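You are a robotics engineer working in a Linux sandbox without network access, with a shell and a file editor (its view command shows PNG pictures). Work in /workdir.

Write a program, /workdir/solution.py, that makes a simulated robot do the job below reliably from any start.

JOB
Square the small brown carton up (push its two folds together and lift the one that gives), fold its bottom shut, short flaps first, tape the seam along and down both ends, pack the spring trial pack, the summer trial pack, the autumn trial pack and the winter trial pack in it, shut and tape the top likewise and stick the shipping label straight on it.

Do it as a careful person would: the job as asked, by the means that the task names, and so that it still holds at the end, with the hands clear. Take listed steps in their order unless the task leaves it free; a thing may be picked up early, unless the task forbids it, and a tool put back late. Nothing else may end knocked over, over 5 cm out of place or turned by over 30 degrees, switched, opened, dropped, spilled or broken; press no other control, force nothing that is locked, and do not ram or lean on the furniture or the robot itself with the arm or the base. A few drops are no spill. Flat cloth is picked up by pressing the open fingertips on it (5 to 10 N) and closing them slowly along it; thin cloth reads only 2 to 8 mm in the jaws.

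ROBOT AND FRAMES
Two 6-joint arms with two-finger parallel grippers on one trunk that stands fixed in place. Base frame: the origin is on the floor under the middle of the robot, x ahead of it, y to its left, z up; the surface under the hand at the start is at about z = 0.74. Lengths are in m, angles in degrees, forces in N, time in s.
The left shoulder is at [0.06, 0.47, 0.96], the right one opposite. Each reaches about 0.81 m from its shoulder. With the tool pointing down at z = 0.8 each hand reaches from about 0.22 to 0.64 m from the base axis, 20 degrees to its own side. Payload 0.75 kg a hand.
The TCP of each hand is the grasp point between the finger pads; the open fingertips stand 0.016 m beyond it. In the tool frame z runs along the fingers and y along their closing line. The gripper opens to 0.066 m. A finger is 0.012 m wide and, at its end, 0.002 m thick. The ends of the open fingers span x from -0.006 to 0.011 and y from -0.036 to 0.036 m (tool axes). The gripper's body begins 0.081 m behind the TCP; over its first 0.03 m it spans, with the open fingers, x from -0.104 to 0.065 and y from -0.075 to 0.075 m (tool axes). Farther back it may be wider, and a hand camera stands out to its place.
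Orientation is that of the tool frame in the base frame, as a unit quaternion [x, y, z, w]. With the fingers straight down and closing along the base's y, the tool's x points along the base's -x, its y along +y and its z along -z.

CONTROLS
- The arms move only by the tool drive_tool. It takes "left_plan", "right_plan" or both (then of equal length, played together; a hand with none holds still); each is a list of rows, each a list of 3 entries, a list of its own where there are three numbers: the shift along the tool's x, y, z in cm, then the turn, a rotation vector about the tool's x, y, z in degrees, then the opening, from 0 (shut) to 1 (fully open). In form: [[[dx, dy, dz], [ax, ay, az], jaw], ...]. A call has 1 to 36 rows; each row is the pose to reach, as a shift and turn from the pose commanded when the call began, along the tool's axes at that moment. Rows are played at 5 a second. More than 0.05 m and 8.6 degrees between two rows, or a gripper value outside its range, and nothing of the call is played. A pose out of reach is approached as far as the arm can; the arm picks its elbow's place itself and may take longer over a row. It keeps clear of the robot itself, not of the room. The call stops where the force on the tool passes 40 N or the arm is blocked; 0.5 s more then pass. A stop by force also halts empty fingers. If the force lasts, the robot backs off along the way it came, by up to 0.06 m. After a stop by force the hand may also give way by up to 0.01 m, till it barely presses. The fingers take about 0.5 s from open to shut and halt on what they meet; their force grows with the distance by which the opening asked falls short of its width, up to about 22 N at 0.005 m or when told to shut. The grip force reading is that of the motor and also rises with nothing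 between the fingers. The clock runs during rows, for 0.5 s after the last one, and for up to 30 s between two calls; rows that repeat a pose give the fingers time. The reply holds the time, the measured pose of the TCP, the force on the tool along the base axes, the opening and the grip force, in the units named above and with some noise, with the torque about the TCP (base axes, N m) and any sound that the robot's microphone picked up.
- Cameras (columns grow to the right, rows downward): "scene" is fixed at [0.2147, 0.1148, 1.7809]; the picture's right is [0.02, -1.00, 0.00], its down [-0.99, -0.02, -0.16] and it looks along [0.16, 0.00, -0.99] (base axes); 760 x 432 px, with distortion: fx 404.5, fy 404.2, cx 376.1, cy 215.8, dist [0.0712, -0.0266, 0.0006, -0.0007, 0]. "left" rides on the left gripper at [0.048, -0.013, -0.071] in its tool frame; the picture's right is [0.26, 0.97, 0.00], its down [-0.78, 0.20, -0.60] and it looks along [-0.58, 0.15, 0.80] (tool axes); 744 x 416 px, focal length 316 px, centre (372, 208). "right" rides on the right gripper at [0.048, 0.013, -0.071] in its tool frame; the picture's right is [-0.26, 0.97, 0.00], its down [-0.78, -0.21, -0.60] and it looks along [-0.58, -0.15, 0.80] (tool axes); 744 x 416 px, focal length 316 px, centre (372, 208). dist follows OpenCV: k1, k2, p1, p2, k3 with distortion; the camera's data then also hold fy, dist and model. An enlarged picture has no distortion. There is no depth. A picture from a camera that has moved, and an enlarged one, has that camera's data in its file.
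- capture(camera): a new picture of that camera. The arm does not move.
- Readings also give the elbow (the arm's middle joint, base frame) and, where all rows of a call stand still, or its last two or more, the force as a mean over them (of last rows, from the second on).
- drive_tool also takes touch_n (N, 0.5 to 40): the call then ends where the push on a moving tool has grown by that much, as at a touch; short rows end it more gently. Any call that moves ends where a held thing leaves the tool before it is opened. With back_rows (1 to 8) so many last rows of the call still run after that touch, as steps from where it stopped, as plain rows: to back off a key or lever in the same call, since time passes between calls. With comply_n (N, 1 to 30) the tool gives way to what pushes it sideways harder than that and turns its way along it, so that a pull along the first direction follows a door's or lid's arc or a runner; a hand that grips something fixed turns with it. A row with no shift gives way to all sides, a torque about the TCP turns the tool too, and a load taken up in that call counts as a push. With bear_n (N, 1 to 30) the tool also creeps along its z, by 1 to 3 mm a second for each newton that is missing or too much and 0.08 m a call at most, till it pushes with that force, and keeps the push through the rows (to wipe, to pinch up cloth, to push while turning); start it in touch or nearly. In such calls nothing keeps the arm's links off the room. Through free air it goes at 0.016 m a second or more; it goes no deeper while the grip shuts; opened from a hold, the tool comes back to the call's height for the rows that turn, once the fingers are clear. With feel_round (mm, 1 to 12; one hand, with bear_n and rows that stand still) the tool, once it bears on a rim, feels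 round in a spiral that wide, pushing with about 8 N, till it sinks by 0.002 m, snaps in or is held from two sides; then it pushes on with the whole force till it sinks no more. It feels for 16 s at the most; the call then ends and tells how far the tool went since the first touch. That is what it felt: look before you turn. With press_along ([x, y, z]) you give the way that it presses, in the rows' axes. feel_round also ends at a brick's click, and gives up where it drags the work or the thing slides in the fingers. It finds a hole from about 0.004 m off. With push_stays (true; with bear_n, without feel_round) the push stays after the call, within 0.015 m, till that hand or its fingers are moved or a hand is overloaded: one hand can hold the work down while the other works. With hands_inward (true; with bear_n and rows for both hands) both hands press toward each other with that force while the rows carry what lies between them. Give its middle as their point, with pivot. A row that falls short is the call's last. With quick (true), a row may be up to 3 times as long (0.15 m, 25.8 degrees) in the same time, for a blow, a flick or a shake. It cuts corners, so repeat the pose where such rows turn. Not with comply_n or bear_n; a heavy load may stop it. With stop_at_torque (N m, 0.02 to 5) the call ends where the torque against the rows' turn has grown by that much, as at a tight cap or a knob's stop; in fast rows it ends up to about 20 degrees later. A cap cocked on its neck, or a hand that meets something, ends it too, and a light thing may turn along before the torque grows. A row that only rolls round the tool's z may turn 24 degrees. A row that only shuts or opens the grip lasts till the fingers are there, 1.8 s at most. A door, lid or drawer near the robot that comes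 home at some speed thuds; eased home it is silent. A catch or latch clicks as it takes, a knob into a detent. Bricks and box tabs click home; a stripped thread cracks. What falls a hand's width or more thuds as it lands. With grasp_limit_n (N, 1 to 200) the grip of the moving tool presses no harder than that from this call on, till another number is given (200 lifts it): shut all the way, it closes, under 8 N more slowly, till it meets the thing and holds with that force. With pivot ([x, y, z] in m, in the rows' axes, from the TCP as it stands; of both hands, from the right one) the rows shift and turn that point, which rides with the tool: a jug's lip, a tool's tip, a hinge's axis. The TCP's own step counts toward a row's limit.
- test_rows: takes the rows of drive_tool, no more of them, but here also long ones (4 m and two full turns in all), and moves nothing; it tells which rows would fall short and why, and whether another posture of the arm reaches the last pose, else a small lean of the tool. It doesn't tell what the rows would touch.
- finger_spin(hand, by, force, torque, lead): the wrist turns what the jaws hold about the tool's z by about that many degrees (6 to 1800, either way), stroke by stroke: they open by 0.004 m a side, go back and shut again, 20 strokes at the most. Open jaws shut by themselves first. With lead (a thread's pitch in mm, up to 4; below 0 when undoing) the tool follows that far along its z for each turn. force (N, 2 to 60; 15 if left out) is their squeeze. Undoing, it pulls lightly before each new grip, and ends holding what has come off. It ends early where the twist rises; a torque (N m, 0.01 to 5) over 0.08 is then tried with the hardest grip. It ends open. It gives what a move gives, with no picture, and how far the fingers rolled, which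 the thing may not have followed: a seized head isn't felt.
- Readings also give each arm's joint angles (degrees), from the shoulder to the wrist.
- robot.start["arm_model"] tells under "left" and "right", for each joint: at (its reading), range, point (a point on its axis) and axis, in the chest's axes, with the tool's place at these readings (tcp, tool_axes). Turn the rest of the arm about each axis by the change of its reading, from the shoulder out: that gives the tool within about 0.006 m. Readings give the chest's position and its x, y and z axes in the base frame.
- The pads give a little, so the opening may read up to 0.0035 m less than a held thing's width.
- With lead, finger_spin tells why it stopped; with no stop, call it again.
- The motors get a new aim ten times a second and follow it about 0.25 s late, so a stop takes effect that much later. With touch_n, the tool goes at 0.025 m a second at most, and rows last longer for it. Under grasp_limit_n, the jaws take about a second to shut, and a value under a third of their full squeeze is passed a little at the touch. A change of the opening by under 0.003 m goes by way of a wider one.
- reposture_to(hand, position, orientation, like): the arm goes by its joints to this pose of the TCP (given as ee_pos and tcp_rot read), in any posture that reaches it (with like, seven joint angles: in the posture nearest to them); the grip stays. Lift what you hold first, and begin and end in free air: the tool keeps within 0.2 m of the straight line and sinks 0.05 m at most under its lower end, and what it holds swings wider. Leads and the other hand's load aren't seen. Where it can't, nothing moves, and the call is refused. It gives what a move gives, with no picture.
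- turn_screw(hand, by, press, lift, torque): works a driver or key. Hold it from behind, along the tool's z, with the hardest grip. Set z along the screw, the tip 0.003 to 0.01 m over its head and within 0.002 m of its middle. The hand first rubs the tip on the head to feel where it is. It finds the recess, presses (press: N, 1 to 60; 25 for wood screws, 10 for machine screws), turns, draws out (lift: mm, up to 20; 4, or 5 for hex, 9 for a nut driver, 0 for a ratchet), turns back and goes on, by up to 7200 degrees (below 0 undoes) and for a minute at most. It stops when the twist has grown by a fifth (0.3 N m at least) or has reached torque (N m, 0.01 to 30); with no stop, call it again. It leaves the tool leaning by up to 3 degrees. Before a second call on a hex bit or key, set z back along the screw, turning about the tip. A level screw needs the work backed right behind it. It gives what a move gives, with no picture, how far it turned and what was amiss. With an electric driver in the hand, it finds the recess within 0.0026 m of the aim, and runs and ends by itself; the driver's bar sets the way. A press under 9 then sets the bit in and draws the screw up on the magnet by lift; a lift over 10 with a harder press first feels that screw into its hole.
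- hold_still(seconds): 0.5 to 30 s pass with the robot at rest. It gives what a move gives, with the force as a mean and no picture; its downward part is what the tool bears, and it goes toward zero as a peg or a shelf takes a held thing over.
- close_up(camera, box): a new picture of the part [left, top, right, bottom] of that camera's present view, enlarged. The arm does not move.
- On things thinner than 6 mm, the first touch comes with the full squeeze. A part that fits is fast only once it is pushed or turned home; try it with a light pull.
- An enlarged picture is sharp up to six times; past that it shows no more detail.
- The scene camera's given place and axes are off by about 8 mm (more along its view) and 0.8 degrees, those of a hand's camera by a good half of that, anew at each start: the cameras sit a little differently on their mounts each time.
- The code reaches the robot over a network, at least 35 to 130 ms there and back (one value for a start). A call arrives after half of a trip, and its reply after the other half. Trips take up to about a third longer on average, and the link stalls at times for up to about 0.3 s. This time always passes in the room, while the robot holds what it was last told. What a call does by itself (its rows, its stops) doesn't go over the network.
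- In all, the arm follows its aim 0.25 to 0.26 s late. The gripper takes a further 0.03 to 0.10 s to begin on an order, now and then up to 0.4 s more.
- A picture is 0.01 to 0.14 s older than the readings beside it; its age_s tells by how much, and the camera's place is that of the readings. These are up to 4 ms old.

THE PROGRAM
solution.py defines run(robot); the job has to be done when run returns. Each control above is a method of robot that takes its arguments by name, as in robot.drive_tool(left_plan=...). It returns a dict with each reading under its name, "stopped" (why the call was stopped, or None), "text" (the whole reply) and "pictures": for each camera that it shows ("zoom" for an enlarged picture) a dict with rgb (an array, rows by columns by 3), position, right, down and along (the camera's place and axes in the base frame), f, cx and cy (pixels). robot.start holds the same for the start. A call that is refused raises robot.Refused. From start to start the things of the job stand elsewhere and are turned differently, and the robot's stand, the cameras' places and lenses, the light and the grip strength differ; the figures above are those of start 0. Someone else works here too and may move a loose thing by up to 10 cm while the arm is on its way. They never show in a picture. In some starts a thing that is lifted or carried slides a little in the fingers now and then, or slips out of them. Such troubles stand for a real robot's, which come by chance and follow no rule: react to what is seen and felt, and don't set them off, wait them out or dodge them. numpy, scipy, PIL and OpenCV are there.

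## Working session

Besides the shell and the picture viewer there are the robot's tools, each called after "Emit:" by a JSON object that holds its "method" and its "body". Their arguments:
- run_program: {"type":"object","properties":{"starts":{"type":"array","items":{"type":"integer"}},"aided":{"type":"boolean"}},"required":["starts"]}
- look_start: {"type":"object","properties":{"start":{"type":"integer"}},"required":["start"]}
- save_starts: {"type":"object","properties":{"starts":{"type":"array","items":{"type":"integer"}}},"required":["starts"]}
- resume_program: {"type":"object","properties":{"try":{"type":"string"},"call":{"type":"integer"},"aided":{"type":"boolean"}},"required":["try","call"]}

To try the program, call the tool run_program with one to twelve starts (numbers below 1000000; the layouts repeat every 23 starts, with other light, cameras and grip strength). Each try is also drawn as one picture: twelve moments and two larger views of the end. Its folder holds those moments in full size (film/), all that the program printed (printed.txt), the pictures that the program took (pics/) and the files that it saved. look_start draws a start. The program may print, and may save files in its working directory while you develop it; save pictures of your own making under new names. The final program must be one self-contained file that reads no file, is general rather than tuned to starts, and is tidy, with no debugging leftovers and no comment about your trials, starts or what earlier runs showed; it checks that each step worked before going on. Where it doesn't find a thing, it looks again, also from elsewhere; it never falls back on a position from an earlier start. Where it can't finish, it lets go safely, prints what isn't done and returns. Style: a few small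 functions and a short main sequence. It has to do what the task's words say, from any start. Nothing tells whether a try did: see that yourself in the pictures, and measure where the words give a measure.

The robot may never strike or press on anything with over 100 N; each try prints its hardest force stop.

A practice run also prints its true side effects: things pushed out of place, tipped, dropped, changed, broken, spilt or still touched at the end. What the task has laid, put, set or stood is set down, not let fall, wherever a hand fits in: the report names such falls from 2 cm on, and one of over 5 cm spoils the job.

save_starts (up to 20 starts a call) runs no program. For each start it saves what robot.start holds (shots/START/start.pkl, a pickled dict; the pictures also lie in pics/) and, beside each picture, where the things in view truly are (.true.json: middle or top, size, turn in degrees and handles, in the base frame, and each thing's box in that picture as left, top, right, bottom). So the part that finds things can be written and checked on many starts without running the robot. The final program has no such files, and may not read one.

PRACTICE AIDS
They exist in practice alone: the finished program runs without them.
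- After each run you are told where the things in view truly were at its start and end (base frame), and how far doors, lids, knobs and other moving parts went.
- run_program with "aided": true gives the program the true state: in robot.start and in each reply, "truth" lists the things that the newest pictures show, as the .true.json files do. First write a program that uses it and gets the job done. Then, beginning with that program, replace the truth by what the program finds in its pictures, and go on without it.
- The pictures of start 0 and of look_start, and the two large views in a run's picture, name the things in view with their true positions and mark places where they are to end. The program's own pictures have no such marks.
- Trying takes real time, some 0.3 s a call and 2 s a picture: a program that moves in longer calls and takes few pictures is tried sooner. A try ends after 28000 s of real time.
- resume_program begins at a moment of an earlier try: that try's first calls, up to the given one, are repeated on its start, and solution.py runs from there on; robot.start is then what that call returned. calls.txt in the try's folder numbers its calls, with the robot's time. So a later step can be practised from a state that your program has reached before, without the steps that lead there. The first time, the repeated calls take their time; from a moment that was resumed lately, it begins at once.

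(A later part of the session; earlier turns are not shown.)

```bash
cd /workdir; sed -n 270,510p src/eye.py; cat src/dev.py src/aided.py
```

```text
    def show(self, side):
        """Show the fingertips to the scene camera; returns the readings and the picture for each pose."""
        rig, shown = self.rig, []
        for T in self.showings(side):
            rig.fly(**{side: T}, jaw=0.0)
            shown.append((side, rig.reading(side), rig.angles(side), self.view(rig.reading(side)[:3, 3], 0.08)))
        park(rig, side)
        return shown

    def calibrate(self, shown):
        """Learn the errors of the scene camera's pose and of the joint readings from where the fingertips are seen."""
        def errors(x):
            x, origin = x * np.r_[[0.008] * 3, [0.6] * 3, [0.9, 0.3, 0.4, 2.0, 1.3, 0] * 2], shift(self.whole.camera[:3, 3])
            return origin @ twist(x) @ inv(origin), dict(zip(SIDES, x[6:].reshape(2, 6)))

        def expected(x):
            error, bias = errors(x)
            return [(view, inv(error) @ biased(s, T, bias[s], q)) for s, T, q, view in shown]

        def misses(x):
            return np.array([(view.project(apply(T, TIP * Z)) - p) / view.scale(T[:3, 3]) for (view, T), p in zip(expected(x), tips)])

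        x = np.zeros(18)
        for reach in (0.05, 0.008):
            tips, sure = map(np.array, zip(*[view.wedge(apply(T, FINGERS), apply(T, TIP * Z), reach) for view, T in expected(x)]))
            weight = np.clip(sure / 0.3 - 1, 0, 1)[:, None] / 0.0006
            for loss in ("soft_l1", "cauchy"):
                x = least_squares(lambda x: np.r_[(weight * misses(x)).ravel(), x], x, loss=loss, f_scale=2.0, xtol=1e-3).x
        good = [s for (s, *_), miss, score in zip(shown, misses(x), sure) if np.linalg.norm(miss) < 0.002 and score > 0.38]; log("  cal", ''.join(s[0] for s in good), (1000 * np.linalg.norm(misses(x), axis=1)).round(1), 'sure %.2f' % np.median(sure))
        if min(good.count(s) for s in SIDES) < 5:
            raise Failed("the fingertips are not seen well enough")
        self.error, self.rig.bias = errors(x)

    def find_edge(self):
        """Learn where the table's near edge is."""
        self.whole, xs = self.view(), np.arange(0.16, 0.4, 0.002)
        table = self.whole.sample(self.whole.votes(table=1, grey=-1), grid(xs, np.arange(-0.3, 0.45, 0.004), TABLE))
        self.edge = xs[np.argmin(np.cumsum((table > 0.3).mean(axis=1) - 0.15))]

    def trim_wrist(self, side):
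        """Learn the error of the last joint's reading from how the lying carton is turned in the hand's picture."""
        for _ in range(3):
            self.tube()
            view = self.from_above(side, *self.lying[:2])
            self.tints[side], votes = view.tint, view.votes(**BROWN)
            x = view.fit(votes, lambda *p: tube_shape(*p, self.lying[3]), self.lying[:3], [0.015, 0.015, 6], 12)[0]; log("  trim", side, x - self.lying[:3], view.match(votes, tube_shape(*x, self.lying[3])))
            if view.match(votes, tube_shape(*x, self.lying[3])) > 0.8 and close(place(*x), place(*self.lying[:3]), 0.045, 15):
                self.rig.bias[side][5] += mirror(side) * (x[2] - self.lying[2])
                return

    # packs

    def pack_votes(self, view, name):
        return view.votes(**{**dict.fromkeys(PACKS, -0.1), name: 1, "white": 0.1, "tape": 0.5 if name == "autumn" else 0, "grey": -0.4})

    def fit_pack(self, view, name, P, lies, spread):
        """The best of the ways in which a pack may lie near P (turn and size): how well it matches, its frame and its size."""
        votes, fits = self.pack_votes(view, name), []
        for by, size in lies:
            x, score = view.fit(votes, lambda *x: [block(place(*x), size)], numbers(P @ turn(Z, by)), [spread, spread, 1500 * spread], 12)
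            fits.append((score, view.match(votes, [block(place(*x), size)]), place(*x), size))
        return max(fits, key=lambda fit: fit[0])[1:]

    def spot_pack(self, view, name):
        x = view.scan(self.pack_votes(view, name), PACK[:2], TABLE + 0.025, (0.2, 0.72), (-0.25, 0.5), range(0, 180, 15))
        return self.fit_pack(view, name, place(*x), [(0, PACK), (90, PACK)], 0.008)

    def pack(self, name):
        """Where a pack is, and its size as it lies."""
        def find(view, closer):
            match, P, _ = self.spot_pack(view, name)
            if match > 0.35:
                view = closer(block(P, PACK))
                fit = self.fit_pack(view, name, P, [(0, PACK)], 0.005)
                for orders in ([[0, 1, 2]], [[0, 1, 2], [2, 1, 0], [2, 0, 1]]):          # flat, then also on a side or on end
                    if fit[0] < 0.9:
                        fit = self.fit_pack(view, name, fit[1], [(by, PACK[order]) for by in (0, 90) for order in orders], 0.008)
                self.match = fit[0]
                return fit[1:] if fit[0] > 0.65 else None

        return self.search("the %s pack" % name, find, "left", (0.4, 0.35), (0.45, 0.1), (0.6, 0.3))

    def pack_stays(self, name, P, size):
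        """Whether the left hand's camera sees the pack where it was found."""
        match, Q, _ = self.fit_pack(self.hand_view("left"), name, P, [(0, size)], 0.008); log("  stays", round(match, 2), np.array(numbers(inv(P) @ Q)))
        return match > 0.6 and close(P, Q, 0.018, 12)

    def obstacles(self, name):
        """Frames and sizes of the label feeder and of the packs on the table, but for this one."""
        view = self.view()
        found = [self.spot_pack(view, other) for other in PACKS if other != name and other not in self.packed]
        L = place(*self.spot_label(view))
        return [(P, size) for match, P, size in found if match > 0.35] + [(L, [*LABEL, FEEDER[2]]), (L @ shift(0.026, 0, 0), FEEDER)]

    def in_carton(self, name):
        """Whether the colour of a pack shows in the open carton."""
        B = self.standing

        def area(view):
            inside = view.sample(view.votes(**{name: 1}), apply(B, grid(np.arange(-0.1, 0.1, 0.002), np.arange(-0.07, 0.07, 0.002), -0.04))); log("  inside", name, (inside > 0.5).sum() * 0.002**2)
            return (inside > 0.5).sum() * 0.002**2

        return area(self.view(block(B, [LENGTH, WIDTH, 0]))) > 0.0015 or area(self.from_above("left", *(B[:2, 3] + [0.1, -0.12]))) > 0.001

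    # carton

    def find_tube(self):
        """Search the table for the lying carton, which may have been moved, turned or opened since it was last seen."""
        view = self.view()
        votes, last = view.votes(**BROWN), self.lying
        yaws = np.arange(-180, 0, 8) if last is None else last[2] + np.arange(-80, 81, 8)
        starts = [[*view.scan(votes, (0.37, 0.25), TABLE + 0.02, (0.25, 0.6), (-0.35, 0.2), yaws), 2]]
        starts += [] if last is None else [[*last[:3], angle] for angle in (25, 75)]
        x = max((view.fit(votes, tube_shape, x, [0.025, 0.025, 8, 3 + x[3] / 6], 12) for x in starts), key=lambda fit: fit[1])[0]
        if last is None:                        # the print tells the long wall from the short one
            ink = [view.sample(view.light, apply(lying(*x), grid(np.arange(u, u + 0.1, 0.002), np.arange(-0.03, 0.03, 0.002), 0.01))).std() for u in (0.1, -0.05)]
            x[2] += 180 * (ink[1] > ink[0])
        return x

    def tube(self, changed=False):
        """The lying carton: the frame of its lower long wall and the angle of its short walls."""
        for afresh in (changed or self.lying is None, True, True):
            x = self.find_tube() if afresh else self.lying
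            view = self.view(tube_shape(*x))
            votes = view.votes(**BROWN)
            x, _ = view.fit(votes, tube_shape, x, [0.012, 0.012, 4, 8]); self.match = view.match(votes, tube_shape(*x))
            if view.match(votes, tube_shape(*x)) > 0.85:
                self.lying = x
                return lying(*x), abs(x[3])
        raise Failed("the lying carton is not seen clearly")

    def box(self, state, near=None):
        """The frame of the standing carton, and the angles of its two long flaps, near and far."""
        def shape(*x):
            return box_shape(B[2, 3], *x)

        B = self.standing if near is None else near
        flaps, spread = {OPEN: ([0, 0, -10, 0], [8, 8, 15, 8]), FOLDED: ([38, 86, 38, 86], [10, 1, 10, 1]), SHUT: ([88, 90, 88, 90], [2, 1, 2, 1])}[state]
        for reach in (0.02, 0.06):
            view = self.view(shape(*numbers(B), 0, *flaps), 3 * reach)
            votes = view.votes(**BROWN, white=0 if state == SHUT else -0.7)
            x = view.fit(votes, lambda *p: shape(*p, 0, *flaps), numbers(B), [reach, reach, 6 + 200 * reach], 10)[0]
            x, _ = view.fit(votes, shape, [*x, 0, *flaps], [0.005, 0.005, 3, 8 if state == OPEN else 2, *spread], 18); self.match = view.match(votes, shape(*x)); self.x = x
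            if view.match(votes, shape(*x)) > (0.8 if reach < 0.05 else 0.6):
                self.standing = place(*x[:3], B[2, 3])
                return self.standing, [self.flap_angle(view, B[2, 3], x[:4], k, x[4 + k]) for k in (0, 2)]
        raise Failed("the carton does not stand as it should")

    def flap_angle(self, view, z, x, k, outline):
        """A flap's angle, told by the dark line of its free edge or else by the carton's outline."""
        size = 2 * int(0.0035 * view.scale(np.array([*x[:2], z]))) + 1
        lines = cv2.morphologyEx(np.log(view.light + 6), cv2.MORPH_BLACKHAT, np.ones((size, size), np.uint8))
        angles = outline + np.arange(-24, 25, 1.5)
        edges = np.array([np.linspace(*box_shape(z, *x, a, a, a, a)[4 + k, 2:], 42)[1:-1] for a in angles])
        seen = 1.0 - view.sample(view.hidden, edges)
        dark = (view.sample(cv2.GaussianBlur(np.minimum(lines, 0.6), (0, 0), size / 6), edges) * seen).sum(axis=1) / (seen.sum(axis=1) + 5)
        dark *= 1 - np.abs(angles - outline) / 150
        return angles[dark.argmax()] - 2 if dark.max() > 0.1 else outline

    def tape_on_top(self, B):
        """For points along the seam, whether tape is seen there."""
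        view = self.view(block(B, [LENGTH, WIDTH, 0]))
        strip = view.sample(view.votes(**TAPE), apply(B, grid(np.arange(-0.1, 0.101, 0.005), np.arange(-0.012, 0.013, 0.003), BOARD)))
        return (strip > 0).mean(axis=1) > 0.5

    def tape_on_wall(self, side, B):
        """Whether a hand's camera sees tape running down the end wall before it."""
        view, wall = self.hand_view(side), B @ shift(mirror(side) * (HINGE[0] + BOARD / 2), 0, 0) @ turn(Y, 90)
        strip = view.sample(view.votes(**TAPE), apply(wall, grid(np.arange(0.012, 0.04, 0.003), np.arange(-0.012, 0.013, 0.003), 0))); log("  wall", side, ''.join('#' if t else '.' for t in (view.sample(view.votes(**TAPE), apply(wall, grid(np.arange(-0.02, 0.075, 0.003), np.arange(-0.012, 0.013, 0.003), 0))) > 0).mean(axis=1) > 0.5))
        return (strip > 0).mean() > 0.5

    # tape gun and label

    def fit_gun(self, view, G, turns=(0,)):
        votes = view.votes(red=1)
        fits = [view.fit(votes, lambda *x: gun_shape(place(*x, G[2, 3])), numbers(G @ turn(Z, by)), [0.01, 0.01, 10], 12) for by in turns]
        G = place(*max(fits, key=lambda fit: fit[1])[0], G[2, 3])
        return view.match(votes, gun_shape(G)), G

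    def gun(self):
        """The frame of the lying tape gun, in the middle of its roll; x points to its nose."""
        def find(view, closer):
            x, y, _ = view.scan(view.votes(red=1), (0.06, 0.06), TABLE + 0.055, (0.3, 0.75), (-0.65, -0.2), [0])
            _, G = self.fit_gun(view, place(x, y, 10, TABLE + 0.029), (-30, 0, 30))
            if view.holds(gun_shape(G)):
                match, G = self.fit_gun(closer(gun_shape(G), 0.02), G); self.match = match
                return G if match > 0.7 else None

        return self.search("the tape gun", find, "right", (0.5, -0.47), (0.5, -0.25), (0.65, -0.5))

    def gun_stays(self, G):
        """Whether the right hand's camera sees the tape gun where it was found."""
        match, H = self.fit_gun(self.hand_view("right"), G); log("  stays", round(match, 2), np.array(numbers(inv(G) @ H)))
        return match > 0.6 and close(G, H, 0.03, 10)

    def seam(self, view, B):
        """How far aside the right end of the seam's dark line, or of the tape on it, is seen from where it should be."""
        across, found = np.arange(-0.05, 0.05, 0.0005), []
        for by in range(-3, 4):
            top = apply(B @ turn(Z, by, 0.1 * X), grid(np.arange(-0.035, 0.075, 0.002), across, BOARD / 2))
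            line = cv2.morphologyEx(np.log(view.sample(view.light, top) + 6), cv2.MORPH_BLACKHAT, np.ones((1, 15), np.uint8))
            red = view.sample(view.chroma, top)[..., 0] - view.tint[0][0] - COLOURS["carton"][0]
            score = (line + 8 * cv2.blur(np.clip(red, 0.03, 0.12), (97, 1), borderType=cv2.BORDER_REPLICATE)).mean(axis=0)
            found.append((score.max() - 0.003 * abs(by), across[score.argmax()]))
        return max(found)[1]

    def held_gun(self, G, B):
        """The frame of the gun, which hovers near G over the seam but may have swung in the fingers, and that swing."""
        def frame(swing, aside, out=0.0):
            return G @ turn(Y, swing, (HANDLE + ROLLER) / 2) @ shift(out, 0, aside)

        view = self.hand_view("left")
        votes = view.votes(**{**TAPE, "carton": -0.2})
        x, _ = view.fit(votes, lambda *x: tape_shape(frame(*x)), [2, -0.003, 0], [8, 0.016, 0.008]); self.match = view.match(votes, tape_shape(frame(*x)))
        if view.match(votes, tape_shape(frame(*x))) < 0.6 or abs(x[0]) > 22:
            raise Failed("the tape gun does not sit well in the hand")
        return shift(-self.seam(view, B) * B[:3, 1]) @ frame(*x[:2]), x[0]

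    def spot_label(self, view):
        return view.scan(view.votes(white=1, grey=-0.2), LABEL, TABLE + FEEDER[2], (0.45, 0.75), (0.05, 0.45), range(-45, 46, 9))

    def fit_label(self, view, L, spread):
        def shape(*x):
            return [block(place(*x, L[2, 3]), [*LABEL, 0])]

        votes = view.votes(white=1, grey=-0.4)
        x, _ = view.fit(votes, shape, numbers(L), [spread, spread, 5], 12); self.match = view.match(votes, shape(*x))
        log("  label match %.2f" % self.match)
        return place(*x, L[2, 3]) if view.match(votes, shape(*x)) > 0.65 else None

    def label_on(self, L):
        """The label's frame, if it lies near L."""
        return self.fit_label(self.view(block(L, [LENGTH, WIDTH, 0])), L, 0.01)

    def label(self):
        """The label's frame on its feeder; x points away from its free end."""
        def find(view, closer):
            L = place(*self.spot_label(view), TABLE + FEEDER[2])
            return self.fit_label(closer(block(L, [*LABEL, 0])), L, 0.006)

        return self.search("the label", find, "left", (0.6, 0.25), (0.55, 0.4))


# ================= development only
import pickle, time, os, sys, json, copy, glob
np.set_printoptions(precision=4, suppress=True, linewidth=200)
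LOG=open('log.txt','a') if os.path.basename(os.path.dirname(os.getcwd()))=='runs' else sys.stdout
def log(*a):
    print(*a,file=LOG); LOG.flush()
def print(*a,**k):
    import builtins; builtins.print(*a,**k)
    if not k and LOG is not sys.stdout: log('PRINT',*a)
class Spy:
    def __init__(s,robot):
        s.g=None; s.eye=None; s.r=robot; s.start=robot.start; s.Refused=robot.Refused; s.n=0; s.truth={}; s.now={}; s.note(robot.start)
    def note(s,r):
        if 'truth' in r:
            s.now={t['name'].replace('small brown carton','C').strip():t for t in r['truth']}
            s.truth.update(s.now)
    def __getattr__(s,name):
        f=getattr(s.r,name)
        def call(**kw):
            if s.g is not None and s.n: snap(s.g,str(s.n))
            r=f(**kw); s.n+=1; s.note(r)
            lines=[l for l in r['text'].split('\n') if not l.strip().startswith(('clock','left_','right_','chest','left j','right j','stops so far')) and l.strip() and 'times; it has' not in l and not (l.startswith('heard: rip') and 'snap' not in l)]
            if (r.get('stopped') and 'as much as was asked' not in r['stopped']) or (not r.get('stopped') and lines and name not in('capture','close_up')): log('  #%d %s:'%(s.n,name),str(r.get('stopped') or '')[:90],'|',' / '.join(l[:200] for l in lines if l not in str(r.get('stopped')) and str(r.get('stopped')) not in l))
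            if name in('capture','close_up') and s.eye is not None:
                pic=dict(r['pictures']['zoom' if name=='close_up' else kw['camera']]); pic['rgb']=cv2.imencode('.png',pic['rgb'],[cv2.IMWRITE_PNG_COMPRESSION,1])[1]
                fr=sys._getframe(1); tags=[]
                while fr and len(tags)<1:
                    if fr.f_code.co_name not in('look','view','hand_view','find','area','search','from_above','<lambda>'): tags.append(fr.f_code.co_name)
                    fr=fr.f_back
                os.makedirs('data',exist_ok=True)
                pickle.dump(dict(tag=tags[0],camera=kw['camera'],pic=pic,now=s.now,truth=dict(s.truth),last={a:b for a,b in s.g.last.items() if a not in('pictures','truth')},bias=s.g.bias,eye=eye_state(s.eye)),open('data/%04d_%s_%s.pkl'%(s.n,tags[0],kw['camera'] if name=='capture' or kw['camera']!='scene' else 'zoom'),'wb'))
            return r
        return call
Rig.warn=lambda s,side,worst,B,q: worst<0 and log('  LIMIT',side,round(worst,1),B[:3,3],q.round(0))
def eye_state(e):
    d={k:v for k,v in e.__dict__.items() if k!='rig'}
    if 'whole' in d: d['whole']={k:v for k,v in d['whole'].__dict__.items() if k not in('rgb','light','chroma','hidden')}
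    return d
def show(g,h,tag=''):
    P=g.pose(h); A=g.aim[h]
    log(tag,h[0],'#%d t%.0f'%(g.robot.n,g.last['clock']),'p',P[:3,3],'e',((P-A)[:3,3]*1000).round(0),rotvec(P@inv(A)).round(1),'F',g.force(h),'M',g.last[h+'_moment'],'w',g.width(h),'q',g.angles(h).round(0))
def snap(g,name):
    os.makedirs('ck',exist_ok=True)
    d={k:v for k,v in g.__dict__.items() if k!='robot'}
    d['last']={k:v for k,v in d['last'].items() if k!='pictures'}; d['aim']=g.aim
    pickle.dump((d,eye_state(g.robot.eye) if g.robot.eye else None,g.robot.n,g.robot.truth),open('ck/%s.pkl'%name,'wb'))
def begin(robot,run=None,name=None):
    spy=Spy(robot)
    if run is None:
        g=Rig(spy); eye=Seen(g); g.k=0; g.task=''
    else:
        d,e,n,truth=pickle.load(open(sorted(glob.glob('/workdir/runs/%s*/ck/%s.pkl'%(run,name)),key=len)[0],'rb')); d.pop('aim'); g=Rig.__new__(Rig); g.__dict__.update(d); g.robot=spy; spy.n=n; spy.truth={**truth,**spy.truth}
        eye=Seen.__new__(Seen); eye.__dict__.update(e); eye.rig=g; w=View.__new__(View); w.__dict__.update(e['whole']); eye.whole=w
        log('resumed at',n,'clock',g.last['clock'],robot.start.get('clock'))
    spy.g=g; spy.eye=eye; return g,eye
def CF(g):
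    t=g.robot.truth
    if 'C' in g.robot.now or 'C inside' not in g.robot.now:
        c=t['C']; return shift(c['centre'][0],c['centre'][1],0.74)@turn(Z,c['yaw'])
    c=t['C inside']; return shift(c['top'][0],c['top'][1],0.74)@turn(Z,c['yaw'])@shift(0,0.045,0)
def twall(g):
    t=g.robot.now
    for k in('C left wall','C right wall'):
        if k in t: return t[k]['now']
    if 'C back wall' in t: return 180-t['C back wall']['now']
    return g.robot.truth['C left wall']['now']
def BF(g):
    t=g.robot.now
    if 'C' in t:
        c=t['C']; up=c['centre'][2]>0.83; a=twall(g)
        return place(c['centre'][0],c['centre'][1],c['yaw'],0.917 if up else 0.845)@shift(0.075*cosd(a),0.0768*sind(a) if up else -0.0768*sind(a),0)
    t=t.get('C inside') or g.robot.truth['C inside']
    return place(t['top'][0],t['top'][1],t['yaw'],0.917 if t['top'][2]>0.88 else 0.845)
def tflaps(g):
    up=BF(g)[2,3]>0.88; w='bottom' if up else 'top'
    return [round(g.robot.truth.get('C %s %s flap'%(n,w),{}).get('now',0)) for n in ('front' if up else 'back','back' if up else 'front','left','right')]
def TP(g,name):
    t=g.robot.truth[name]; return place(t['centre'][0],t['centre'][1],t['yaw'])
def GF(g):
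    t=g.robot.truth['red tape gun']; return place(t['centre'][0],t['centre'][1],t['yaw'],0.769)@shift(0.036,0.008,0)
def gun_true(g):
    t=g.robot.truth['red tape gun']; c=np.array(t['centre']); d=np.array(t['handles'][0])-c
    y=(g.pose('right')@inv(holding(45)))[:3,1]
    A=tool(c,d,y=y); R=tool([-0.036,-0.008,0],[-0.0943,-0.0167,0],y=Y)
    return A@inv(R)
def dump(g,*keys):
    for k,v in sorted(g.robot.now.items()):
        if k.startswith(keys or 'C'): log('   ',k,{a:b for a,b in v.items() if a not in('name','box','moves','shut_open','handles','size')})
def variant(options):
    import fcntl
    with open('/workdir/tmp/counter','a+') as f:
        fcntl.flock(f,fcntl.LOCK_EX); f.seek(0); n=len(f.read()); f.write('x')
    v=options[n%len(options)]; log('VARIANT',v,time.strftime('%H:%M:%S')); return v
class Dry:
    """kinematic stand-in for the robot"""
    Refused=Exception; n=0
    def __init__(s,aim=None,q=None):
        s.aim=aim or {h:finger([0.27,-0.43*mirror(h),1.02],0,10) for h in SIDES}; s.q=q or {h:joints(h,s.aim[h],np.array([0,0,90,0,60,0.])) for h in SIDES}
        s.w={h:0.066 for h in SIDES}; s.t=0; s.verbose=False; s.start=s.reply()
    def reply(s):
        r={'clock':s.t,'text':'','stopped':None,'pictures':{}}
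        for h in SIDES:
            r.update({h+'_ee_pos':s.aim[h][:3,3].tolist(),h+'_tcp_rot':Rotation.from_matrix(s.aim[h][:3,:3]).as_quat().tolist(),h+'_joint angles':np.insert(s.q[h],2,0).tolist(),h+'_gripper_width':s.w[h],h+'_ft_force':[0,0,0],h+'_moment':[0,0,0]})
        return r
    def drive_tool(s,**kw):
        out=''
        for h in SIDES:
            rows=kw.get(h+'_plan')
            if not rows: continue
            n=len(rows)
            A=s.aim[h]; worst=99; fast=0; low=99
            for d,a,j in rows:
                T=A@twist([*(np.array(d)/100),*a]); q=joints(h,T,s.q[h]); worst=min(worst,margin(q))
                if q is not None: fast=max(fast,np.abs(q-s.q[h]).max()); s.q[h]=q; low=min(low,q[2])
            s.aim[h]=T; s.w[h]=j*JAW
            out+=' %s m%.0f f%.0f e%.0f %s'%(h[0],worst,fast,low,s.q[h].round(0).astype(int))
        s.t+=n/5+0.5; print('  dry t%.0f'%s.t,out); return s.reply()
    def reposture_to(s,hand,position,orientation,like):
        T=shift(position); T[:3,:3]=Rotation.from_quat(orientation).as_matrix(); s.aim[hand]=T; s.q[hand]=joints(hand,T,np.delete(like,2)); print('  repose',hand,s.q[hand].round(0)); return s.reply()
    def capture(s,**k): return s.reply()
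    close_up=hold_still=capture
def dry(): return Rig(Dry())
def diff(A,B,period=360): return '(%.0f %.0f %.1f)'%(*(1000*(A-B)[:2,3]),wrap(heading(A[:3,0])-heading(B[:3,0]),period))
def safe(f):
    def h(*a,**k):
        try: f(*a,**k)
        except (KeyError,IndexError) as e: log('   (no truth)',repr(e))
    return h
def at3(T): return '%.3f %.3f %.0f'%tuple(numbers(T))
class Seen(Eye):
    """the real eye, with its answers logged beside the truth"""
    def watch(s,f,report,*a,**k):
        t=time.process_time()
        try: r=f(s,*a,**k)
        except Failed:
            log('  NOT SEEN',f.__name__,'#%d'%s.rig.robot.n,'match %.2f'%getattr(s,'match',0)); raise
        safe(lambda: log('  %s #%d'%(f.__name__,s.rig.robot.n),report(s.rig,r),'m%.2f'%getattr(s,'match',0),'%.1fs'%(time.process_time()-t)))(); return r
    def tube(s,**k): return s.watch(Eye.tube,lambda g,r:'%s a%.0f true a%.0f err %s'%(at3(r[0]),r[1],twall(g),diff(r[0],CF(g))),**k)
    def box(s,*a): return s.watch(Eye.box,lambda g,r:'%s %s f%s true %s w%.0f t%s err %s'%(a[0],at3(r[0]),np.round(r[1]).astype(int),tflaps(g),twall(g),g.robot.now.get('C',{}).get('tilt'),diff(r[0],BF(g))),*a)
    def pack(s,n): return s.watch(Eye.pack,lambda g,r:'%s %s %s err %s tilt %s'%(n,at3(r[0]),'' if (r[1]==PACK).all() else r[1],diff(r[0],TP(g,n+' trial pack'),180),g.robot.truth[n+' trial pack']['tilt']),n)
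    def gun(s): return s.watch(Eye.gun,lambda g,r:'%s err %s'%(at3(r),diff(r,GF(g))))
    def held_gun(s,G,B): return s.watch(Eye.held_gun,lambda g,r:'swing %.1f lat %.0f true %.0f tilt %.0f'%(r[1],1000*apply(inv(B)@r[0],ROLLER)[1],1000*apply(inv(BF(g))@gun_true(g),ROLLER)[1],np.degrees(r[0][2,2])),G,B)
    def label(s): return s.watch(Eye.label,lambda g,r:'%s err %s'%(at3(r),diff(r,TP(g,'shipping label')@turn(Z,90),180)))
    def in_carton(s,n): return s.watch(Eye.in_carton,lambda g,r:'%s %s at %s tilt %s'%(n,r,apply(inv(BF(g)),g.robot.truth[n+' trial pack']['centre']).round(3),g.robot.truth[n+' trial pack']['tilt']),n)
    def find_edge(s):
        Eye.find_edge(s); log('  edge %.3f'%s.edge,'cam',s.whole.camera[:3,3],'rest',s.rig.rest['right'][:2,3])
    def trim_wrist(s,side):
        Eye.trim_wrist(s,side); log('  bias',side,s.rig.bias[side].round(1))
    @safe
    def note(s,tag,gun=None):
        g=s.rig; t=g.robot.truth
        if not NOTES or not t: return
        F=[g.force(h).round(0).astype(int) for h in SIDES]
        if tag=='grasp': s.view(gun_shape(GF(g)),0.05); log('    grasp',apply(inv(GF(g)),g.pose('right')[:3,3])-HANDLE,g.width('right')); return
        if not isinstance(tag,str): s.view(tube_shape(*s.lying),0.06); log('   ',tag,'#%d'%g.robot.n,round(twall(g)),at3(CF(g)),*F); return
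        s.view(block(s.standing,[0.24,0.2,0]),0.06); B=BF(g); x=''
        if gun: G=inv(B)@gun_true(g); x='roller %s phi %.0f read %s'%(apply(G,ROLLER).round(3),heading([-G[2,0],-G[0,0]]),gun.now().round(3))
        elif 'label' in g.task:
            l=t['shipping label']; x='label %s %s %s'%(apply(inv(B),l['centre']).round(3),round(wrap(l['yaw']+90-heading(B[:3,0]))),l['tilt'])
        log('   ',tag,'#%d'%g.robot.n,at3(B),tflaps(g),*F,x)
NOTES=1
def roller_note(s,p=None,error=None):
    g=s.rig; x=''; mm=lambda v:re.sub(' +',' ',str((1000*np.array(v)).round().astype(int)))
    rip='rip' in re.findall(r'\w+',g.last['text'])
    if NOTES<2 and not rip: return
    if NOTES>2 and g.robot.truth:
        g.robot.eye.view(block(s.B,[0.24,0.2,0]),0.06); G=inv(BF(g))@gun_true(g); x='true %s phi %.0f'%(mm(apply(G,ROLLER)),heading([-G[2,0],-G[0,0]]))
    log('   #%d'%g.robot.n,*(('want',mm(p),'err',mm(error)) if p is not None else ()),'read',mm(s.now()),x,'F',(s.B[:3,:3].T@g.force('right')).round().astype(int),'RIP %d'%s.stuck if rip else '')
Roller.note=roller_note
def job(robot,run=None,ck=None,stop=None,tries=4,notes=1,skip=()):
    global NOTES; NOTES=notes
    g,eye=begin(robot,run,ck)
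    for k,(what,step,*a) in list(enumerate(STEPS))[g.k:stop]:
        if k in skip: continue
        g.task=what; g.k=k; snap(g,'s%d'%k); log('==',k,what,'call',g.robot.n,'t',g.last['clock'])
        try: persist(g,eye,step,*a,tries=tries)
        except (Failed,robot.Refused) as e: log('GAVE UP',what,e); return g,eye
    g.k=k+1; snap(g,'s%d'%(k+1)); log('FINISHED call',g.robot.n,'t',g.last['clock']); return g,eye
def guarded(f):
    import traceback
    try: f()
    except Exception as e: log('CRASH',repr(e)[:300],' < '.join('%s:%d'%(t.name,t.lineno) for t in traceback.extract_tb(e.__traceback__)[::-1][:8]))
```

```bash
cd /workdir; cat tmp/g5.py; python3 tmp/g5.py 098; grep -n "LIMIT\|PRINT" runs/098*/log.txt | cut -c1-200
```

```text
__name__='x'
exec(open('/workdir/tmp/lib.py').read())
for r in sorted(glob.glob('runs/%s_*'%sys.argv[1])):
  rows=[]; grasp=''; sw=''; prev=None; k=0
  for l in open(r+'/log.txt'):
    if 'grasp [' in l: grasp=l.strip()[6:]
    if 'held_gun' in l and not rows: sw=l.split()[3]
    m=re.match(r'   #(\d+) want \[ *(-?\d+) +(-?\d+) +(-?\d+)\] err \[ *(-?\d+) +(-?\d+) +(-?\d+)\] read \[ *(-?\d+) +(-?\d+) +(-?\d+)\] +F \[ *(-?\d+) +(-?\d+) +(-?\d+)\]',l)
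    if m and m.group(2)=='125':
        v=list(map(int,m.groups())); la=pickle.load(open(r+'/ck/%d.pkl'%v[0],'rb'))[0]['last']
        rows.append((v[7],v[10],1000*la['right_gripper_width'],la['right_finger_force'],'RIP' in l))
    elif rows and 'heard' not in l:
        a=np.array(rows,float); print(r[14:],grasp,'swing',sw,'u %.0f F %.1f w %.1f gf %.1f'%tuple(a[2:7,:4].mean(0)),'rips',int(a[:,4].sum())); rows=[]
253 [-0.0061  0.0003 -0.0003] 0.022 swing -2.0 u 106 F 8.6 w 23.1 gf 33.0 rips 4
253 [-0.0069 -0.0004 -0.0003] 0.0219 swing -0.4 u 106 F 8.8 w 23.5 gf 33.1 rips 4
254 [-0.009  -0.0012  0.0006] 0.0219 swing -1.8 u 107 F 8.0 w 23.0 gf 32.9 rips 3
254 [-0.0085 -0.0013 -0.0002] 0.0216 swing -1.3 u 100 F 7.2 w 23.8 gf 32.9 rips 6
255 [ 0.0053  0.0009 -0.0003] 0.0221 swing 8.4 u 101 F 7.2 w 25.4 gf 20.9 rips 2
255 [0.0048 0.0005 0.0003] 0.0219 swing 9.7 u 97 F 6.8 w 27.0 gf 21.0 rips 1
255 [0.0061 0.0002 0.0007] 0.0218 swing 10.2 u 98 F 7.4 w 26.5 gf 20.9 rips 1
255 [0.0061 0.0002 0.0007] 0.0218 swing 8.7 u 95 F 6.2 w 26.6 gf 21.0 rips 1
255 [0.0052 0.0007 0.0004] 0.0221 swing 9.4 u 98 F 7.2 w 26.3 gf 20.8 rips 1
255 [0.0052 0.0007 0.0004] 0.0221 swing 8.0 u 94 F 5.8 w 27.0 gf 21.0 rips 1
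256 [ 0.0028 -0.0006  0.0001] 0.0219 swing -1.2 u 103 F 8.2 w 24.2 gf 29.8 rips 4
256 [ 0.0027 -0.001   0.0003] 0.0217 swing -3.3 u 102 F 7.2 w 23.8 gf 30.1 rips 5
257 [ 0.0012  0.0055 -0.0013] 0.0216 swing -1.7 u 107 F 8.4 w 23.3 gf 33.0 rips 3
257 [ 0.0035  0.006  -0.0012] 0.022 swing -0.2 u 107 F 8.4 w 23.0 gf 32.8 rips 5
258 [ 0.0037  0.0028 -0.0007] 0.0218 swing -1.6 u 101 F 7.2 w 24.5 gf 28.2 rips 3
258 [0.0045 0.0015 0.0004] 0.0217 swing -1.9 u 100 F 7.2 w 24.8 gf 28.1 rips 5
259 [ 0.007  -0.0009  0.0008] 0.0219 swing -2.5 u 103 F 7.2 w 23.0 gf 28.1 rips 4
259 [ 0.0032 -0.0019 -0.0006] 0.0221 swing 5.3 u 106 F 8.6 w 23.7 gf 28.3 rips 5
260 [-0.0063 -0.0019  0.0012] 0.022 swing 5.8 u 107 F 9.0 w 23.1 gf 33.2 rips 3
260 [-0.0065 -0.0024 -0.0004] 0.022 swing 6.0 u 110 F 9.8 w 23.2 gf 32.9 rips 5
261 [ 0.0051  0.0055 -0.0002] 0.0217 swing -3.4 u 106 F 7.8 w 23.5 gf 32.9 rips 4
261 [ 0.0061  0.0046 -0.0005] 0.0216 swing -3.3 u 106 F 8.0 w 23.4 gf 33.2 rips 5
262 [ 0.0034  0.0002 -0.0009] 0.0218 swing -1.1 u 100 F 8.0 w 24.0 gf 26.0 rips 3
262 [ 0.004   0.0011 -0.0002] 0.0221 swing -1.9 u 99 F 7.0 w 24.5 gf 26.0 rips 5
263 [ 0.0064 -0.0036 -0.0004] 0.0217 swing 6.7 u 106 F 9.0 w 24.0 gf 26.0 rips 3
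263 [ 0.0067 -0.0027  0.0012] 0.0217 swing 7.8 u 104 F 9.0 w 24.8 gf 25.8 rips 5
264 [-0.0101 -0.0045  0.0006] 0.0219 swing 6.2 u 107 F 9.0 w 23.5 gf 27.9 rips 3
264 [-0.0121 -0.0025 -0.0005] 0.0218 swing 6.6 u 107 F 9.0 w 23.9 gf 28.0 rips 3
264 [-0.0123 -0.0043  0.0007] 0.0218 swing 6.4 u 104 F 9.0 w 24.6 gf 28.0 rips 5
runs/098_start253/log.txt:314:PRINT The label lies 1.0 degrees off the carton's length.
runs/098_start254/log.txt:203:  LIMIT left -99.0 [0.6146 0.3187 1.    ] [ 15.  55.  24.   1. 101.  13.]
runs/098_start254/log.txt:205:  LIMIT left -99.0 [0.6143 0.3187 0.9776] [ 14.  60.  15.   2. 107.  12.]
runs/098_start254/log.txt:206:  LIMIT left -99.0 [0.6142 0.3185 1.0001] [ 14.  60.  15.   2. 107.  12.]
runs/098_start254/log.txt:208:PRINT pack: a pose is out of reach
runs/098_start254/log.txt:210:  LIMIT left -99.0 [0.6136 0.3161 0.9688] [ 14.  56.  26.   2. 101.  12.]
runs/098_start254/log.txt:212:  LIMIT left -99.0 [0.6135 0.3166 0.959 ] [ 14.  58.  15.   2. 108.  12.]
runs/098_start254/log.txt:213:  LIMIT left -99.0 [0.6137 0.3166 0.969 ] [ 14.  58.  15.   2. 108.  12.]
runs/098_start254/log.txt:215:  LIMIT left -99.0 [0.6136 0.3161 1.03  ] [ 14.  59.  14.   2. 109.  12.]
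runs/098_start254/log.txt:223:  LIMIT left -99.0 [0.6066 0.3175 1.    ] [15. 50. 33.  1. 97. 14.]
runs/098_start254/log.txt:225:  LIMIT left -99.0 [0.6067 0.3178 1.0001] [ 15.  57.  16.   1. 109.  13.]
runs/098_start254/log.txt:227:PRINT pack: a pose is out of reach
runs/098_start254/log.txt:229:  LIMIT left -99.0 [0.6051 0.3176 0.9923] [ 15.  56.  20.   1. 108.  13.]
runs/098_start254/log.txt:231:  LIMIT left -99.0 [0.6051 0.3176 1.03  ] [ 15.  58.  14.   1. 111.  13.]
runs/098_start254/log.txt:239:  LIMIT left -99.0 [0.6024 0.3197 1.    ] [ 15.  51.  26.   0. 103.  16.]
runs/098_start254/log.txt:241:  LIMIT left -99.0 [0.5948 0.2948 0.9842] [ 14.  56.  15.   1. 110.  14.]
runs/098_start254/log.txt:358:PRINT The label lies 0.6 degrees off the carton's length.
runs/098_start255/log.txt:187:PRINT pack: a finger has come down on the summer pack
runs/098_start255/log.txt:191:  LIMIT left -99.0 [0.6145 0.374  1.    ] [  10.   52.   22.    0.  105. -140.]
runs/098_start255/log.txt:193:PRINT pack: a pose is out of reach
runs/098_start255/log.txt:194:  LIMIT left -99.0 [0.6152 0.3741 1.0008] [  10.   59.   14.    1.  111. -143.]
runs/098_start255/log.txt:196:  LIMIT left -99.0 [0.6152 0.3741 1.03  ] [  10.   59.   13.    1.  111. -143.]
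runs/098_start255/log.txt:205:PRINT pack: the summer pack has slipped out of the fingers
runs/098_start255/log.txt:206:  LIMIT left -99.0 [0.6107 0.3769 1.03  ] [  10.   53.   25.    0.  104. -141.]
runs/098_start255/log.txt:322:PRINT tape seam: the tape does not run down both ends
runs/098_start255/log.txt:428:PRINT tape seam: the tape does not run down both ends
runs/098_start255/log.txt:532:PRINT tape seam: the tape does not run down both ends
runs/098_start256/log.txt:316:PRINT The label lies 0.8 degrees off the carton's length.
runs/098_start257/log.txt:313:PRINT The label lies 0.0 degrees off the carton's length.
runs/098_start258/log.txt:313:PRINT The label lies 1.7 degrees off the carton's length.
runs/098_start259/log.txt:184:PRINT pack: a finger has come down on the spring pack
runs/098_start259/log.txt:322:PRINT The label lies 0.5 degrees off the carton's length.
runs/098_start260/log.txt:187:PRINT pack: the autumn pack is not between the fingers
runs/098_start260/log.txt:313:PRINT The label lies 0.0 degrees off the carton's length.
runs/098_start261/log.txt:315:PRINT The label lies 0.1 degrees off the carton's length.
runs/098_start262/log.txt:186:PRINT pack: a finger has come down on the summer pack
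runs/098_start262/log.txt:317:PRINT The label lies 1.1 degrees off the carton's length.
runs/098_start263/log.txt:315:PRINT The label lies 0.0 degrees off the carton's length.
runs/098_start264/log.txt:156:PRINT tape seam: the tape gun has slipped out of the fingers
runs/098_start264/log.txt:387:PRINT The label lies 0.5 degrees off the carton's length.
```

```bash
cd /workdir; awk '/== 8 taping/,/== 9 /' runs/098_start255/log.txt | cut -c1-170 | head -90; echo ......; awk '/== 8 taping/,/== 9 /' runs/098_start256/log.txt | cut -c1-170 | head -90
```

```text
== 8 taping the bottom call 223 t 376.5
  box #224 folded 0.346 -0.013 -89 f[44 39] true [38, 40, 88, 88] w88 t90 err (2 1 0.8) m0.95 0.8s
  box #226 folded 0.347 -0.012 -89 f[44 39] true [38, 40, 88, 88] w88 t90 err (2 1 0.5) m0.95 0.6s
  box #233 folded 0.374 -0.136 -45 f[39 82] true [38, 38, 86, 86] w90 t90 err (5 -1 -0.5) m0.92 0.6s
  box #235 folded 0.374 -0.135 -46 f[88 85] true [38, 38, 86, 86] w90 t90 err (4 1 -0.7) m0.90 0.7s
    pressed #240 0.363 -0.139 -43 [90, 90, 90, 90] [-3  0 15] [ 5  2 15] 
  box #245 shut 0.363 -0.138 -43 f[89 89] true [90, 90, 90, 90] w90 t90 err (1 4 -0.2) m0.97 0.8s
   astride 8 7
  gun #247 0.452 -0.459 12 err (4 3 1.5) m0.94 1.4s
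  stays 0.89 [-0.0011  0.0036  0.9657]
    grasp [ 0.0053  0.0009 -0.0003] 0.0221
   #259 read [96 -5 22]  F [ 1  4 -2] 
   #260 read [99 -5 28]  F [-1 -2 -7] 
  held_gun #261 swing 9.8 lat 20 true 20 tilt -7 m0.95 0.4s
   #262 read [100 -5 33]  F [-1 -4 -8] 
   #263 read [100 -3 31]  F [-2 -4 -8] 
  held_gun #264 swing 8.4 lat -4 true -5 tilt -0 m0.96 0.4s
   #265 read [163 -1 36]  F [-3 -4 -7] 
   #266 read [159 0 -17]  F [-3 -2 -5] 
   #267 read [143 -2 -60]  F [ 4  4 -3] 
   #268 want [125 0 -56] err [ 2 2 11] read [110 -2 -55]  F [14  7 -4] 
   #269 want [125 0 -49] err [ 3 2 13] read [104 -2 -47]  F [ 8  1 -7] 
   #270 want [125 0 -42] err [4 1 9] read [101 -1 -34]  F [ 7  0 -7] 
   #271 want [125 0 -36] err [ 4 -1 4] read [101 1 -22]  F [ 8  1 -8] 
   #272 want [125 0 -29] err [ 4 -1 1] read [101 1 -13]  F [ 6  1 -8] RIP 1
   #273 want [125 0 -22] err [ 4 -1 0] read [101 1 -5]  F [ 7  1 -8] 
   #274 want [125 0 -16] err [ 4 -1 0] read [101 1 2]  F [ 8  0 -7] 
   #275 want [125 0 -9] err [ 4 -2 0] read [101 2 9]  F [ 7  2 -8] RIP 2
   #276 want [125 0 -2] err [ 4 -1 1] read [100 1 15]  F [ 7  0 -7] 
   #277 read [137 0 19]  F [ 0  1 -6] RIP 3
   #278 read [98 2 25]  F [ 1  6 -2] 
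   #279 read [100 1 27]  F [ 0  3 -4] 
  held_gun #280 swing 6.6 lat -6 true -6 tilt 2 m0.94 0.5s
   #281 read [99 0 29]  F [ 1  5 -2] 
  held_gun #282 swing 6.9 lat 0 true 1 tilt 1 m0.94 0.4s
   #283 read [102 -1 28]  F [ 3  5 -1] 
   #284 want [100 3 14] err [-1 2 -2] read [102 1 15]  F [1 4 9] 
   #285 want [90 3 14] err [-8 1 -1] read [99 2 14]  F [3 4 6] 
   #286 want [80 3 14] err [ 0 -1 -1] read [81 4 14]  F [2 4 4] RIP 4
   #287 want [71 3 14] err [-2 0 0] read [73 3 14]  F [3 4 6] RIP 5
   #288 want [61 3 14] err [-1 -1 0] read [62 4 14]  F [1 4 6] 
   #289 want [51 3 14] err [ 1 -1 0] read [50 4 14]  F [1 3 6] RIP 6
   #290 want [41 3 14] err [-1 1 0] read [43 2 14]  F [1 3 5] 
   #291 want [32 3 14] err [-1 1 0] read [32 2 13]  F [1 2 5] RIP 7
   #292 want [22 3 14] err [0 1 0] read [22 2 13]  F [1 0 4] 
   #293 want [12 3 14] err [2 1 0] read [10 2 14]  F [ 1 -2  3] RIP 8
    half #303 0.363 -0.141 -43 [90, 90, 90, 90] [ 2 -2 18] [ 0 -1  3] roller [ 0.008 -0.002  0.012] phi -10 read [0.01  0.002 0.014]
   #304 want [ 4 3 14] err [-2 2 0] read [ 6 1 14]  F [ 1 -3  4] 
   #305 want [-6 3 14] err [-3 1 0] read [-4 2 13]  F [ 1 -2  4] RIP 9
   #306 want [-16 3 14] err [-2 0 0] read [-14 3 13]  F [ 3 -3  6] 
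   #307 want [-27 3 14] err [-2 -1 0] read [-25 4 13]  F [ 2 -3  6] RIP 10
   #308 want [-37 3 14] err [0 0 0] read [-37 3 14]  F [ 1 -3  6] RIP 11
   #309 want [-47 3 14] err [-1 0 0] read [-46 3 14]  F [ 3 -3  6] 
   #310 want [-57 3 14] err [ 0 -1 0] read [-57 4 13]  F [ 2 -3  6] RIP 12
   #311 want [-67 3 14] err [0 0 0] read [-67 3 13]  F [ 3 -2  7] 
   #312 want [-78 3 14] err [-1 0 0] read [-77 3 14]  F [ 3 -3  5] RIP 13
   #313 want [-88 3 14] err [1 0 0] read [-88 3 14]  F [ 2 -2  5] 
   #314 want [-98 3 14] err [-1 -1 0] read [-97 4 13]  F [ 3 -3  7] RIP 14
   #315 read [-112 -3 31]  F [ 3 -4 -7] 
   #316 read [-142 0 17]  F [ 4 -5 -6] 
   #317 read [-138 1 -3]  F [ 5 -5 -5] 
    round #318 0.363 -0.140 -43 [90, 90, 90, 90] [ 1  0 18] [ 0 -7 -5] roller [-0.141 -0.001 -0.004] phi -61 read [-0.138  0.001 -0.003]
   #319 want [-125 0 -5] err [-3 -4 23] read [-104 4 -5]  F [-14   7  -5] RIP 15
   #320 want [-125 0 -12] err [-3 -4 14] read [-103 4 -2]  F [-9  3 -7] 
   #321 want [-125 0 -19] err [-3 -3 4] read [-102 3 0]  F [-11   6  -6] 
   #322 want [-125 0 -26] err [-4 -1 -1] read [-100 1 0]  F [-13   6  -5] 
   #323 want [-125 0 -34] err [-4 1 -2] read [-100 -1 -5]  F [-13   6  -3] 
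   #324 want [-125 0 -41] err [-4 0 -4] read [-100 0 -10]  F [-12   4  -2] 
   #325 want [-125 0 -48] err [-4 0 -3] read [-99 0 -17]  F [-11   3  -3] RIP 16
   #326 want [-125 0 -55] err [-4 1 -3] read [-99 -1 -24]  F [-10   2  -4] 
   #327 want [-125 0 -62] err [-4 0 -6] read [-99 0 -28]  F [-7  0 -1] 
    down #328 0.365 -0.142 -43 [90, 90, 90, 90] [ 0 -1 18] [-5  5 -1] roller [-0.131 -0.022 -0.057] phi -49 read [-0.099 -0.    -0.028]
   #329 read [-145 1 -25]  F [ 6 -4 -4] 
   #330 read [-148 0 28]  F [-4  3 -5] 
  #331 drive_tool:  | heard: snap
   #331 read [-146 1 44]  F [-4  5 -3] 
   #332 read [ 4 1 60]  F [-1  6 -2] 
   #333 read [173 -3 49]  F [-3 -5 -7] 
  box #342 shut 0.368 -0.141 -43 f[88 89] true [90, 90, 90, 90] w90 t90 err (3 0 0.2) m0.97 0.5s
  tape #########################################
  wall left ############################....
  wall right #################...............
== 9 turning it over call 348 t 564.9
......
== 8 taping the bottom call 232 t 397.8
  box #233 folded 0.347 -0.008 -89 f[43 39] true [39, 40, 88, 88] w88 t90 err (-0 2 1.5) m0.94 0.6s
  box #235 folded 0.348 -0.007 -90 f[43 40] true [39, 40, 88, 88] w88 t90 err (0 2 1.3) m0.94 0.6s
  box #242 folded 0.376 -0.134 -44 f[40 40] true [39, 39, 88, 88] w88 t90 err (1 1 -0.9) m0.96 0.9s
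  box #244 folded 0.374 -0.132 -44 f[39 39] true [39, 39, 88, 88] w88 t90 err (-0 3 -1.2) m0.93 0.7s
    pressed #249 0.372 -0.138 -43 [90, 90, 90, 90] [-4  1 16] [ 3  1 15] 
  box #254 shut 0.369 -0.136 -43 f[89 87] true [90, 90, 90, 90] w88 t90 err (-1 4 0.0) m0.94 0.8s
   astride 1 7
  gun #256 0.483 -0.451 29 err (0 3 1.1) m0.95 1.3s
  stays 0.95 [-0.0016  0.0028  0.2933]
    grasp [ 0.0028 -0.0006  0.0001] 0.0219
   #268 read [96 -5 22]  F [ 1  5 -3] 
   #269 read [99 -4 27]  F [ 0 -2 -7] 
  held_gun #270 swing -1.6 lat -9 true -7 tilt 4 m0.97 0.7s
   #271 read [100 -2 27]  F [ 1  6 -2] 
  held_gun #272 swing -1.2 lat -2 true -1 tilt 1 m0.97 0.7s
   #273 read [162 -5 37]  F [-5 -4 -6] 
   #274 read [158 -4 -15]  F [-2 -3 -4] 
   #275 read [144 -5 -53]  F [ 2  2 -3] 
   #276 read [142 -2 -53]  F [ 1  1 -2] 
   #277 want [125 0 -56] err [ 2 2 14] read [108 -2 -58]  F [13  4 -5] 
   #278 want [125 0 -49] err [ 3 3 14] read [106 -3 -49]  F [ 9  1 -7] 
   #279 want [125 0 -42] err [3 0 7] read [103 0 -34]  F [ 8  0 -8] RIP 1
   #280 want [125 0 -36] err [ 3 -1 3] read [103 1 -23]  F [ 9  1 -8] RIP 2
   #281 want [125 0 -29] err [ 3 -1 1] read [103 1 -14]  F [ 8  2 -8] 
   #282 want [125 0 -22] err [ 3 -1 1] read [102 1 -6]  F [ 8  1 -7] 
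   #283 want [125 0 -16] err [ 3 -1 0] read [102 1 1]  F [ 8  2 -9] RIP 3
   #284 want [125 0 -9] err [ 3 -1 1] read [102 1 8]  F [ 8  1 -7] 
   #285 want [125 0 -2] err [ 4 -4 -4] read [97 4 23]  F [ 6  1 -4] RIP 4
   #286 read [134 1 18]  F [ 2  2 -6] 
   #287 read [97 3 25]  F [ 1  5 -2] 
   #288 read [98 0 26]  F [ 2  4 -4] 
  held_gun #289 swing -2.9 lat -4 true -5 tilt 2 m0.93 0.4s
   #290 read [99 0 27]  F [ 2  5 -2] 
   #291 want [100 3 14] err [2 3 2] read [97 0 13]  F [0 1 6] 
   #292 want [90 3 14] err [-7 2 1] read [97 1 13]  F [2 3 6] 
   #293 want [80 3 14] err [-5 1 0] read [86 2 13]  F [3 3 7] RIP 5
   #294 want [71 3 14] err [-1 -1 0] read [72 4 14]  F [2 4 6] 
   #295 want [61 3 14] err [-2 -1 0] read [63 4 13]  F [2 4 5] RIP 6
   #296 want [51 3 14] err [0 1 0] read [51 2 14]  F [0 3 5] RIP 7
   #297 want [41 3 14] err [0 0 0] read [42 3 13]  F [2 3 7] 
   #298 want [32 3 14] err [-1 0 0] read [33 3 14]  F [2 2 4] RIP 8
   #299 want [22 3 14] err [ 2 -1 0] read [20 4 14]  F [1 2 4] 
   #300 want [12 3 14] err [-2 -1 0] read [14 4 14]  F [1 3 6] RIP 9
    half #309 0.371 -0.139 -43 [90, 90, 90, 90] [ 2 -2 16] [3 1 5] roller [0.006 0.001 0.013] phi -9 read [0.011 0.003 0.013]
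   #310 want [ 4 3 14] err [0 0 0] read [ 4 3 14]  F [2 1 4] 
   #311 want [-6 3 14] err [-1 1 0] read [-6 2 14]  F [1 0 5] RIP 10
   #312 want [-16 3 14] err [-2 2 0] read [-15 1 14]  F [ 2 -2  4] 
   #313 want [-27 3 14] err [-2 1 0] read [-25 2 14]  F [ 2 -2  6] RIP 11
   #314 want [-37 3 14] err [-2 0 0] read [-35 3 13]  F [ 2 -2  6] 
   #315 want [-47 3 14] err [ 0 -1 0] read [-47 4 13]  F [ 2 -2  6] RIP 12
   #316 want [-57 3 14] err [0 1 0] read [-58 2 14]  F [ 3 -3  6] RIP 13
   #317 want [-67 3 14] err [-3 -1 0] read [-65 4 14]  F [ 2 -2  5] 
   #318 want [-78 3 14] err [ 0 -1 0] read [-77 4 13]  F [ 3 -3  6] RIP 14
   #319 want [-88 3 14] err [-1 -1 0] read [-87 4 13]  F [ 3 -2  6] 
   #320 want [-98 3 14] err [ 1 -1 0] read [-99 4 14]  F [ 2 -2  6] RIP 15
   #321 read [-113 -2 31]  F [ 3 -3 -6] 
   #322 read [-142 -1 17]  F [ 5 -4 -5] 
   #323 read [-138 0 -2]  F [ 2 -1 -4] 
    round #324 0.372 -0.138 -43 [90, 90, 90, 90] [ 3 -3 17] [ 1 -3 -4] roller [-0.14  -0.003 -0.003] phi -61 read [-0.138 -0.    -0.002]
   #325 want [-125 0 -5] err [-3 -3 20] read [-107 3 -6]  F [-12   4  -5] RIP 16
   #326 want [-125 0 -12] err [-3 -3 13] read [-104 3 -3]  F [-12   5  -6] 
   #327 want [-125 0 -19] err [-3 -2 6] read [-102 2 -2]  F [-11   6  -6] 
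   #328 want [-125 0 -26] err [-4 -1 1] read [-102 1 -2]  F [-12   5  -5] 
   #329 want [-125 0 -34] err [-4 1 -1] read [-100 -1 -6]  F [-11   4  -3] 
   #330 want [-125 0 -41] err [-4 2 -3] read [-100 -2 -11]  F [-10   1  -2] 
   #331 want [-125 0 -48] err [-4 1 -8] read [-99 -1 -13]  F [-7  0 -2] 
   #332 want [-125 0 -55] err [-4 0 -3] read [-99 0 -25]  F [-6 -1 -2] RIP 17
   #333 want [-125 0 -62] err [-4 0 -1] read [-99 0 -34]  F [-6  0 -2] 
    down #334 0.374 -0.142 -41 [90, 90, 90, 90] [ 0 -2 17] [-4  4 -2] roller [-0.127 -0.006 -0.055] phi -50 read [-0.099 -0.    -0.034]
   #335 read [-147 0 -25]  F [ 5 -2 -5] 
   #336 read [-149 -2 26]  F [-2  2 -7] 
  #337 drive_tool:  | heard: snap
   #337 read [-148 1 46]  F [-3  4 -2] 
   #338 read [ 1 0 60]  F [-1  4 -3] 
   #339 read [172 -3 49]  F [-2 -3 -7] 
  box #348 shut 0.376 -0.143 -42 f[89 88] true [90, 90, 90, 90] w88 t90 err (3 -1 -0.8) m0.97 0.6s
  tape #########################################
  wall left ############################....
  wall right ########################........
== 9 turning it over call 354 t 583.1
```

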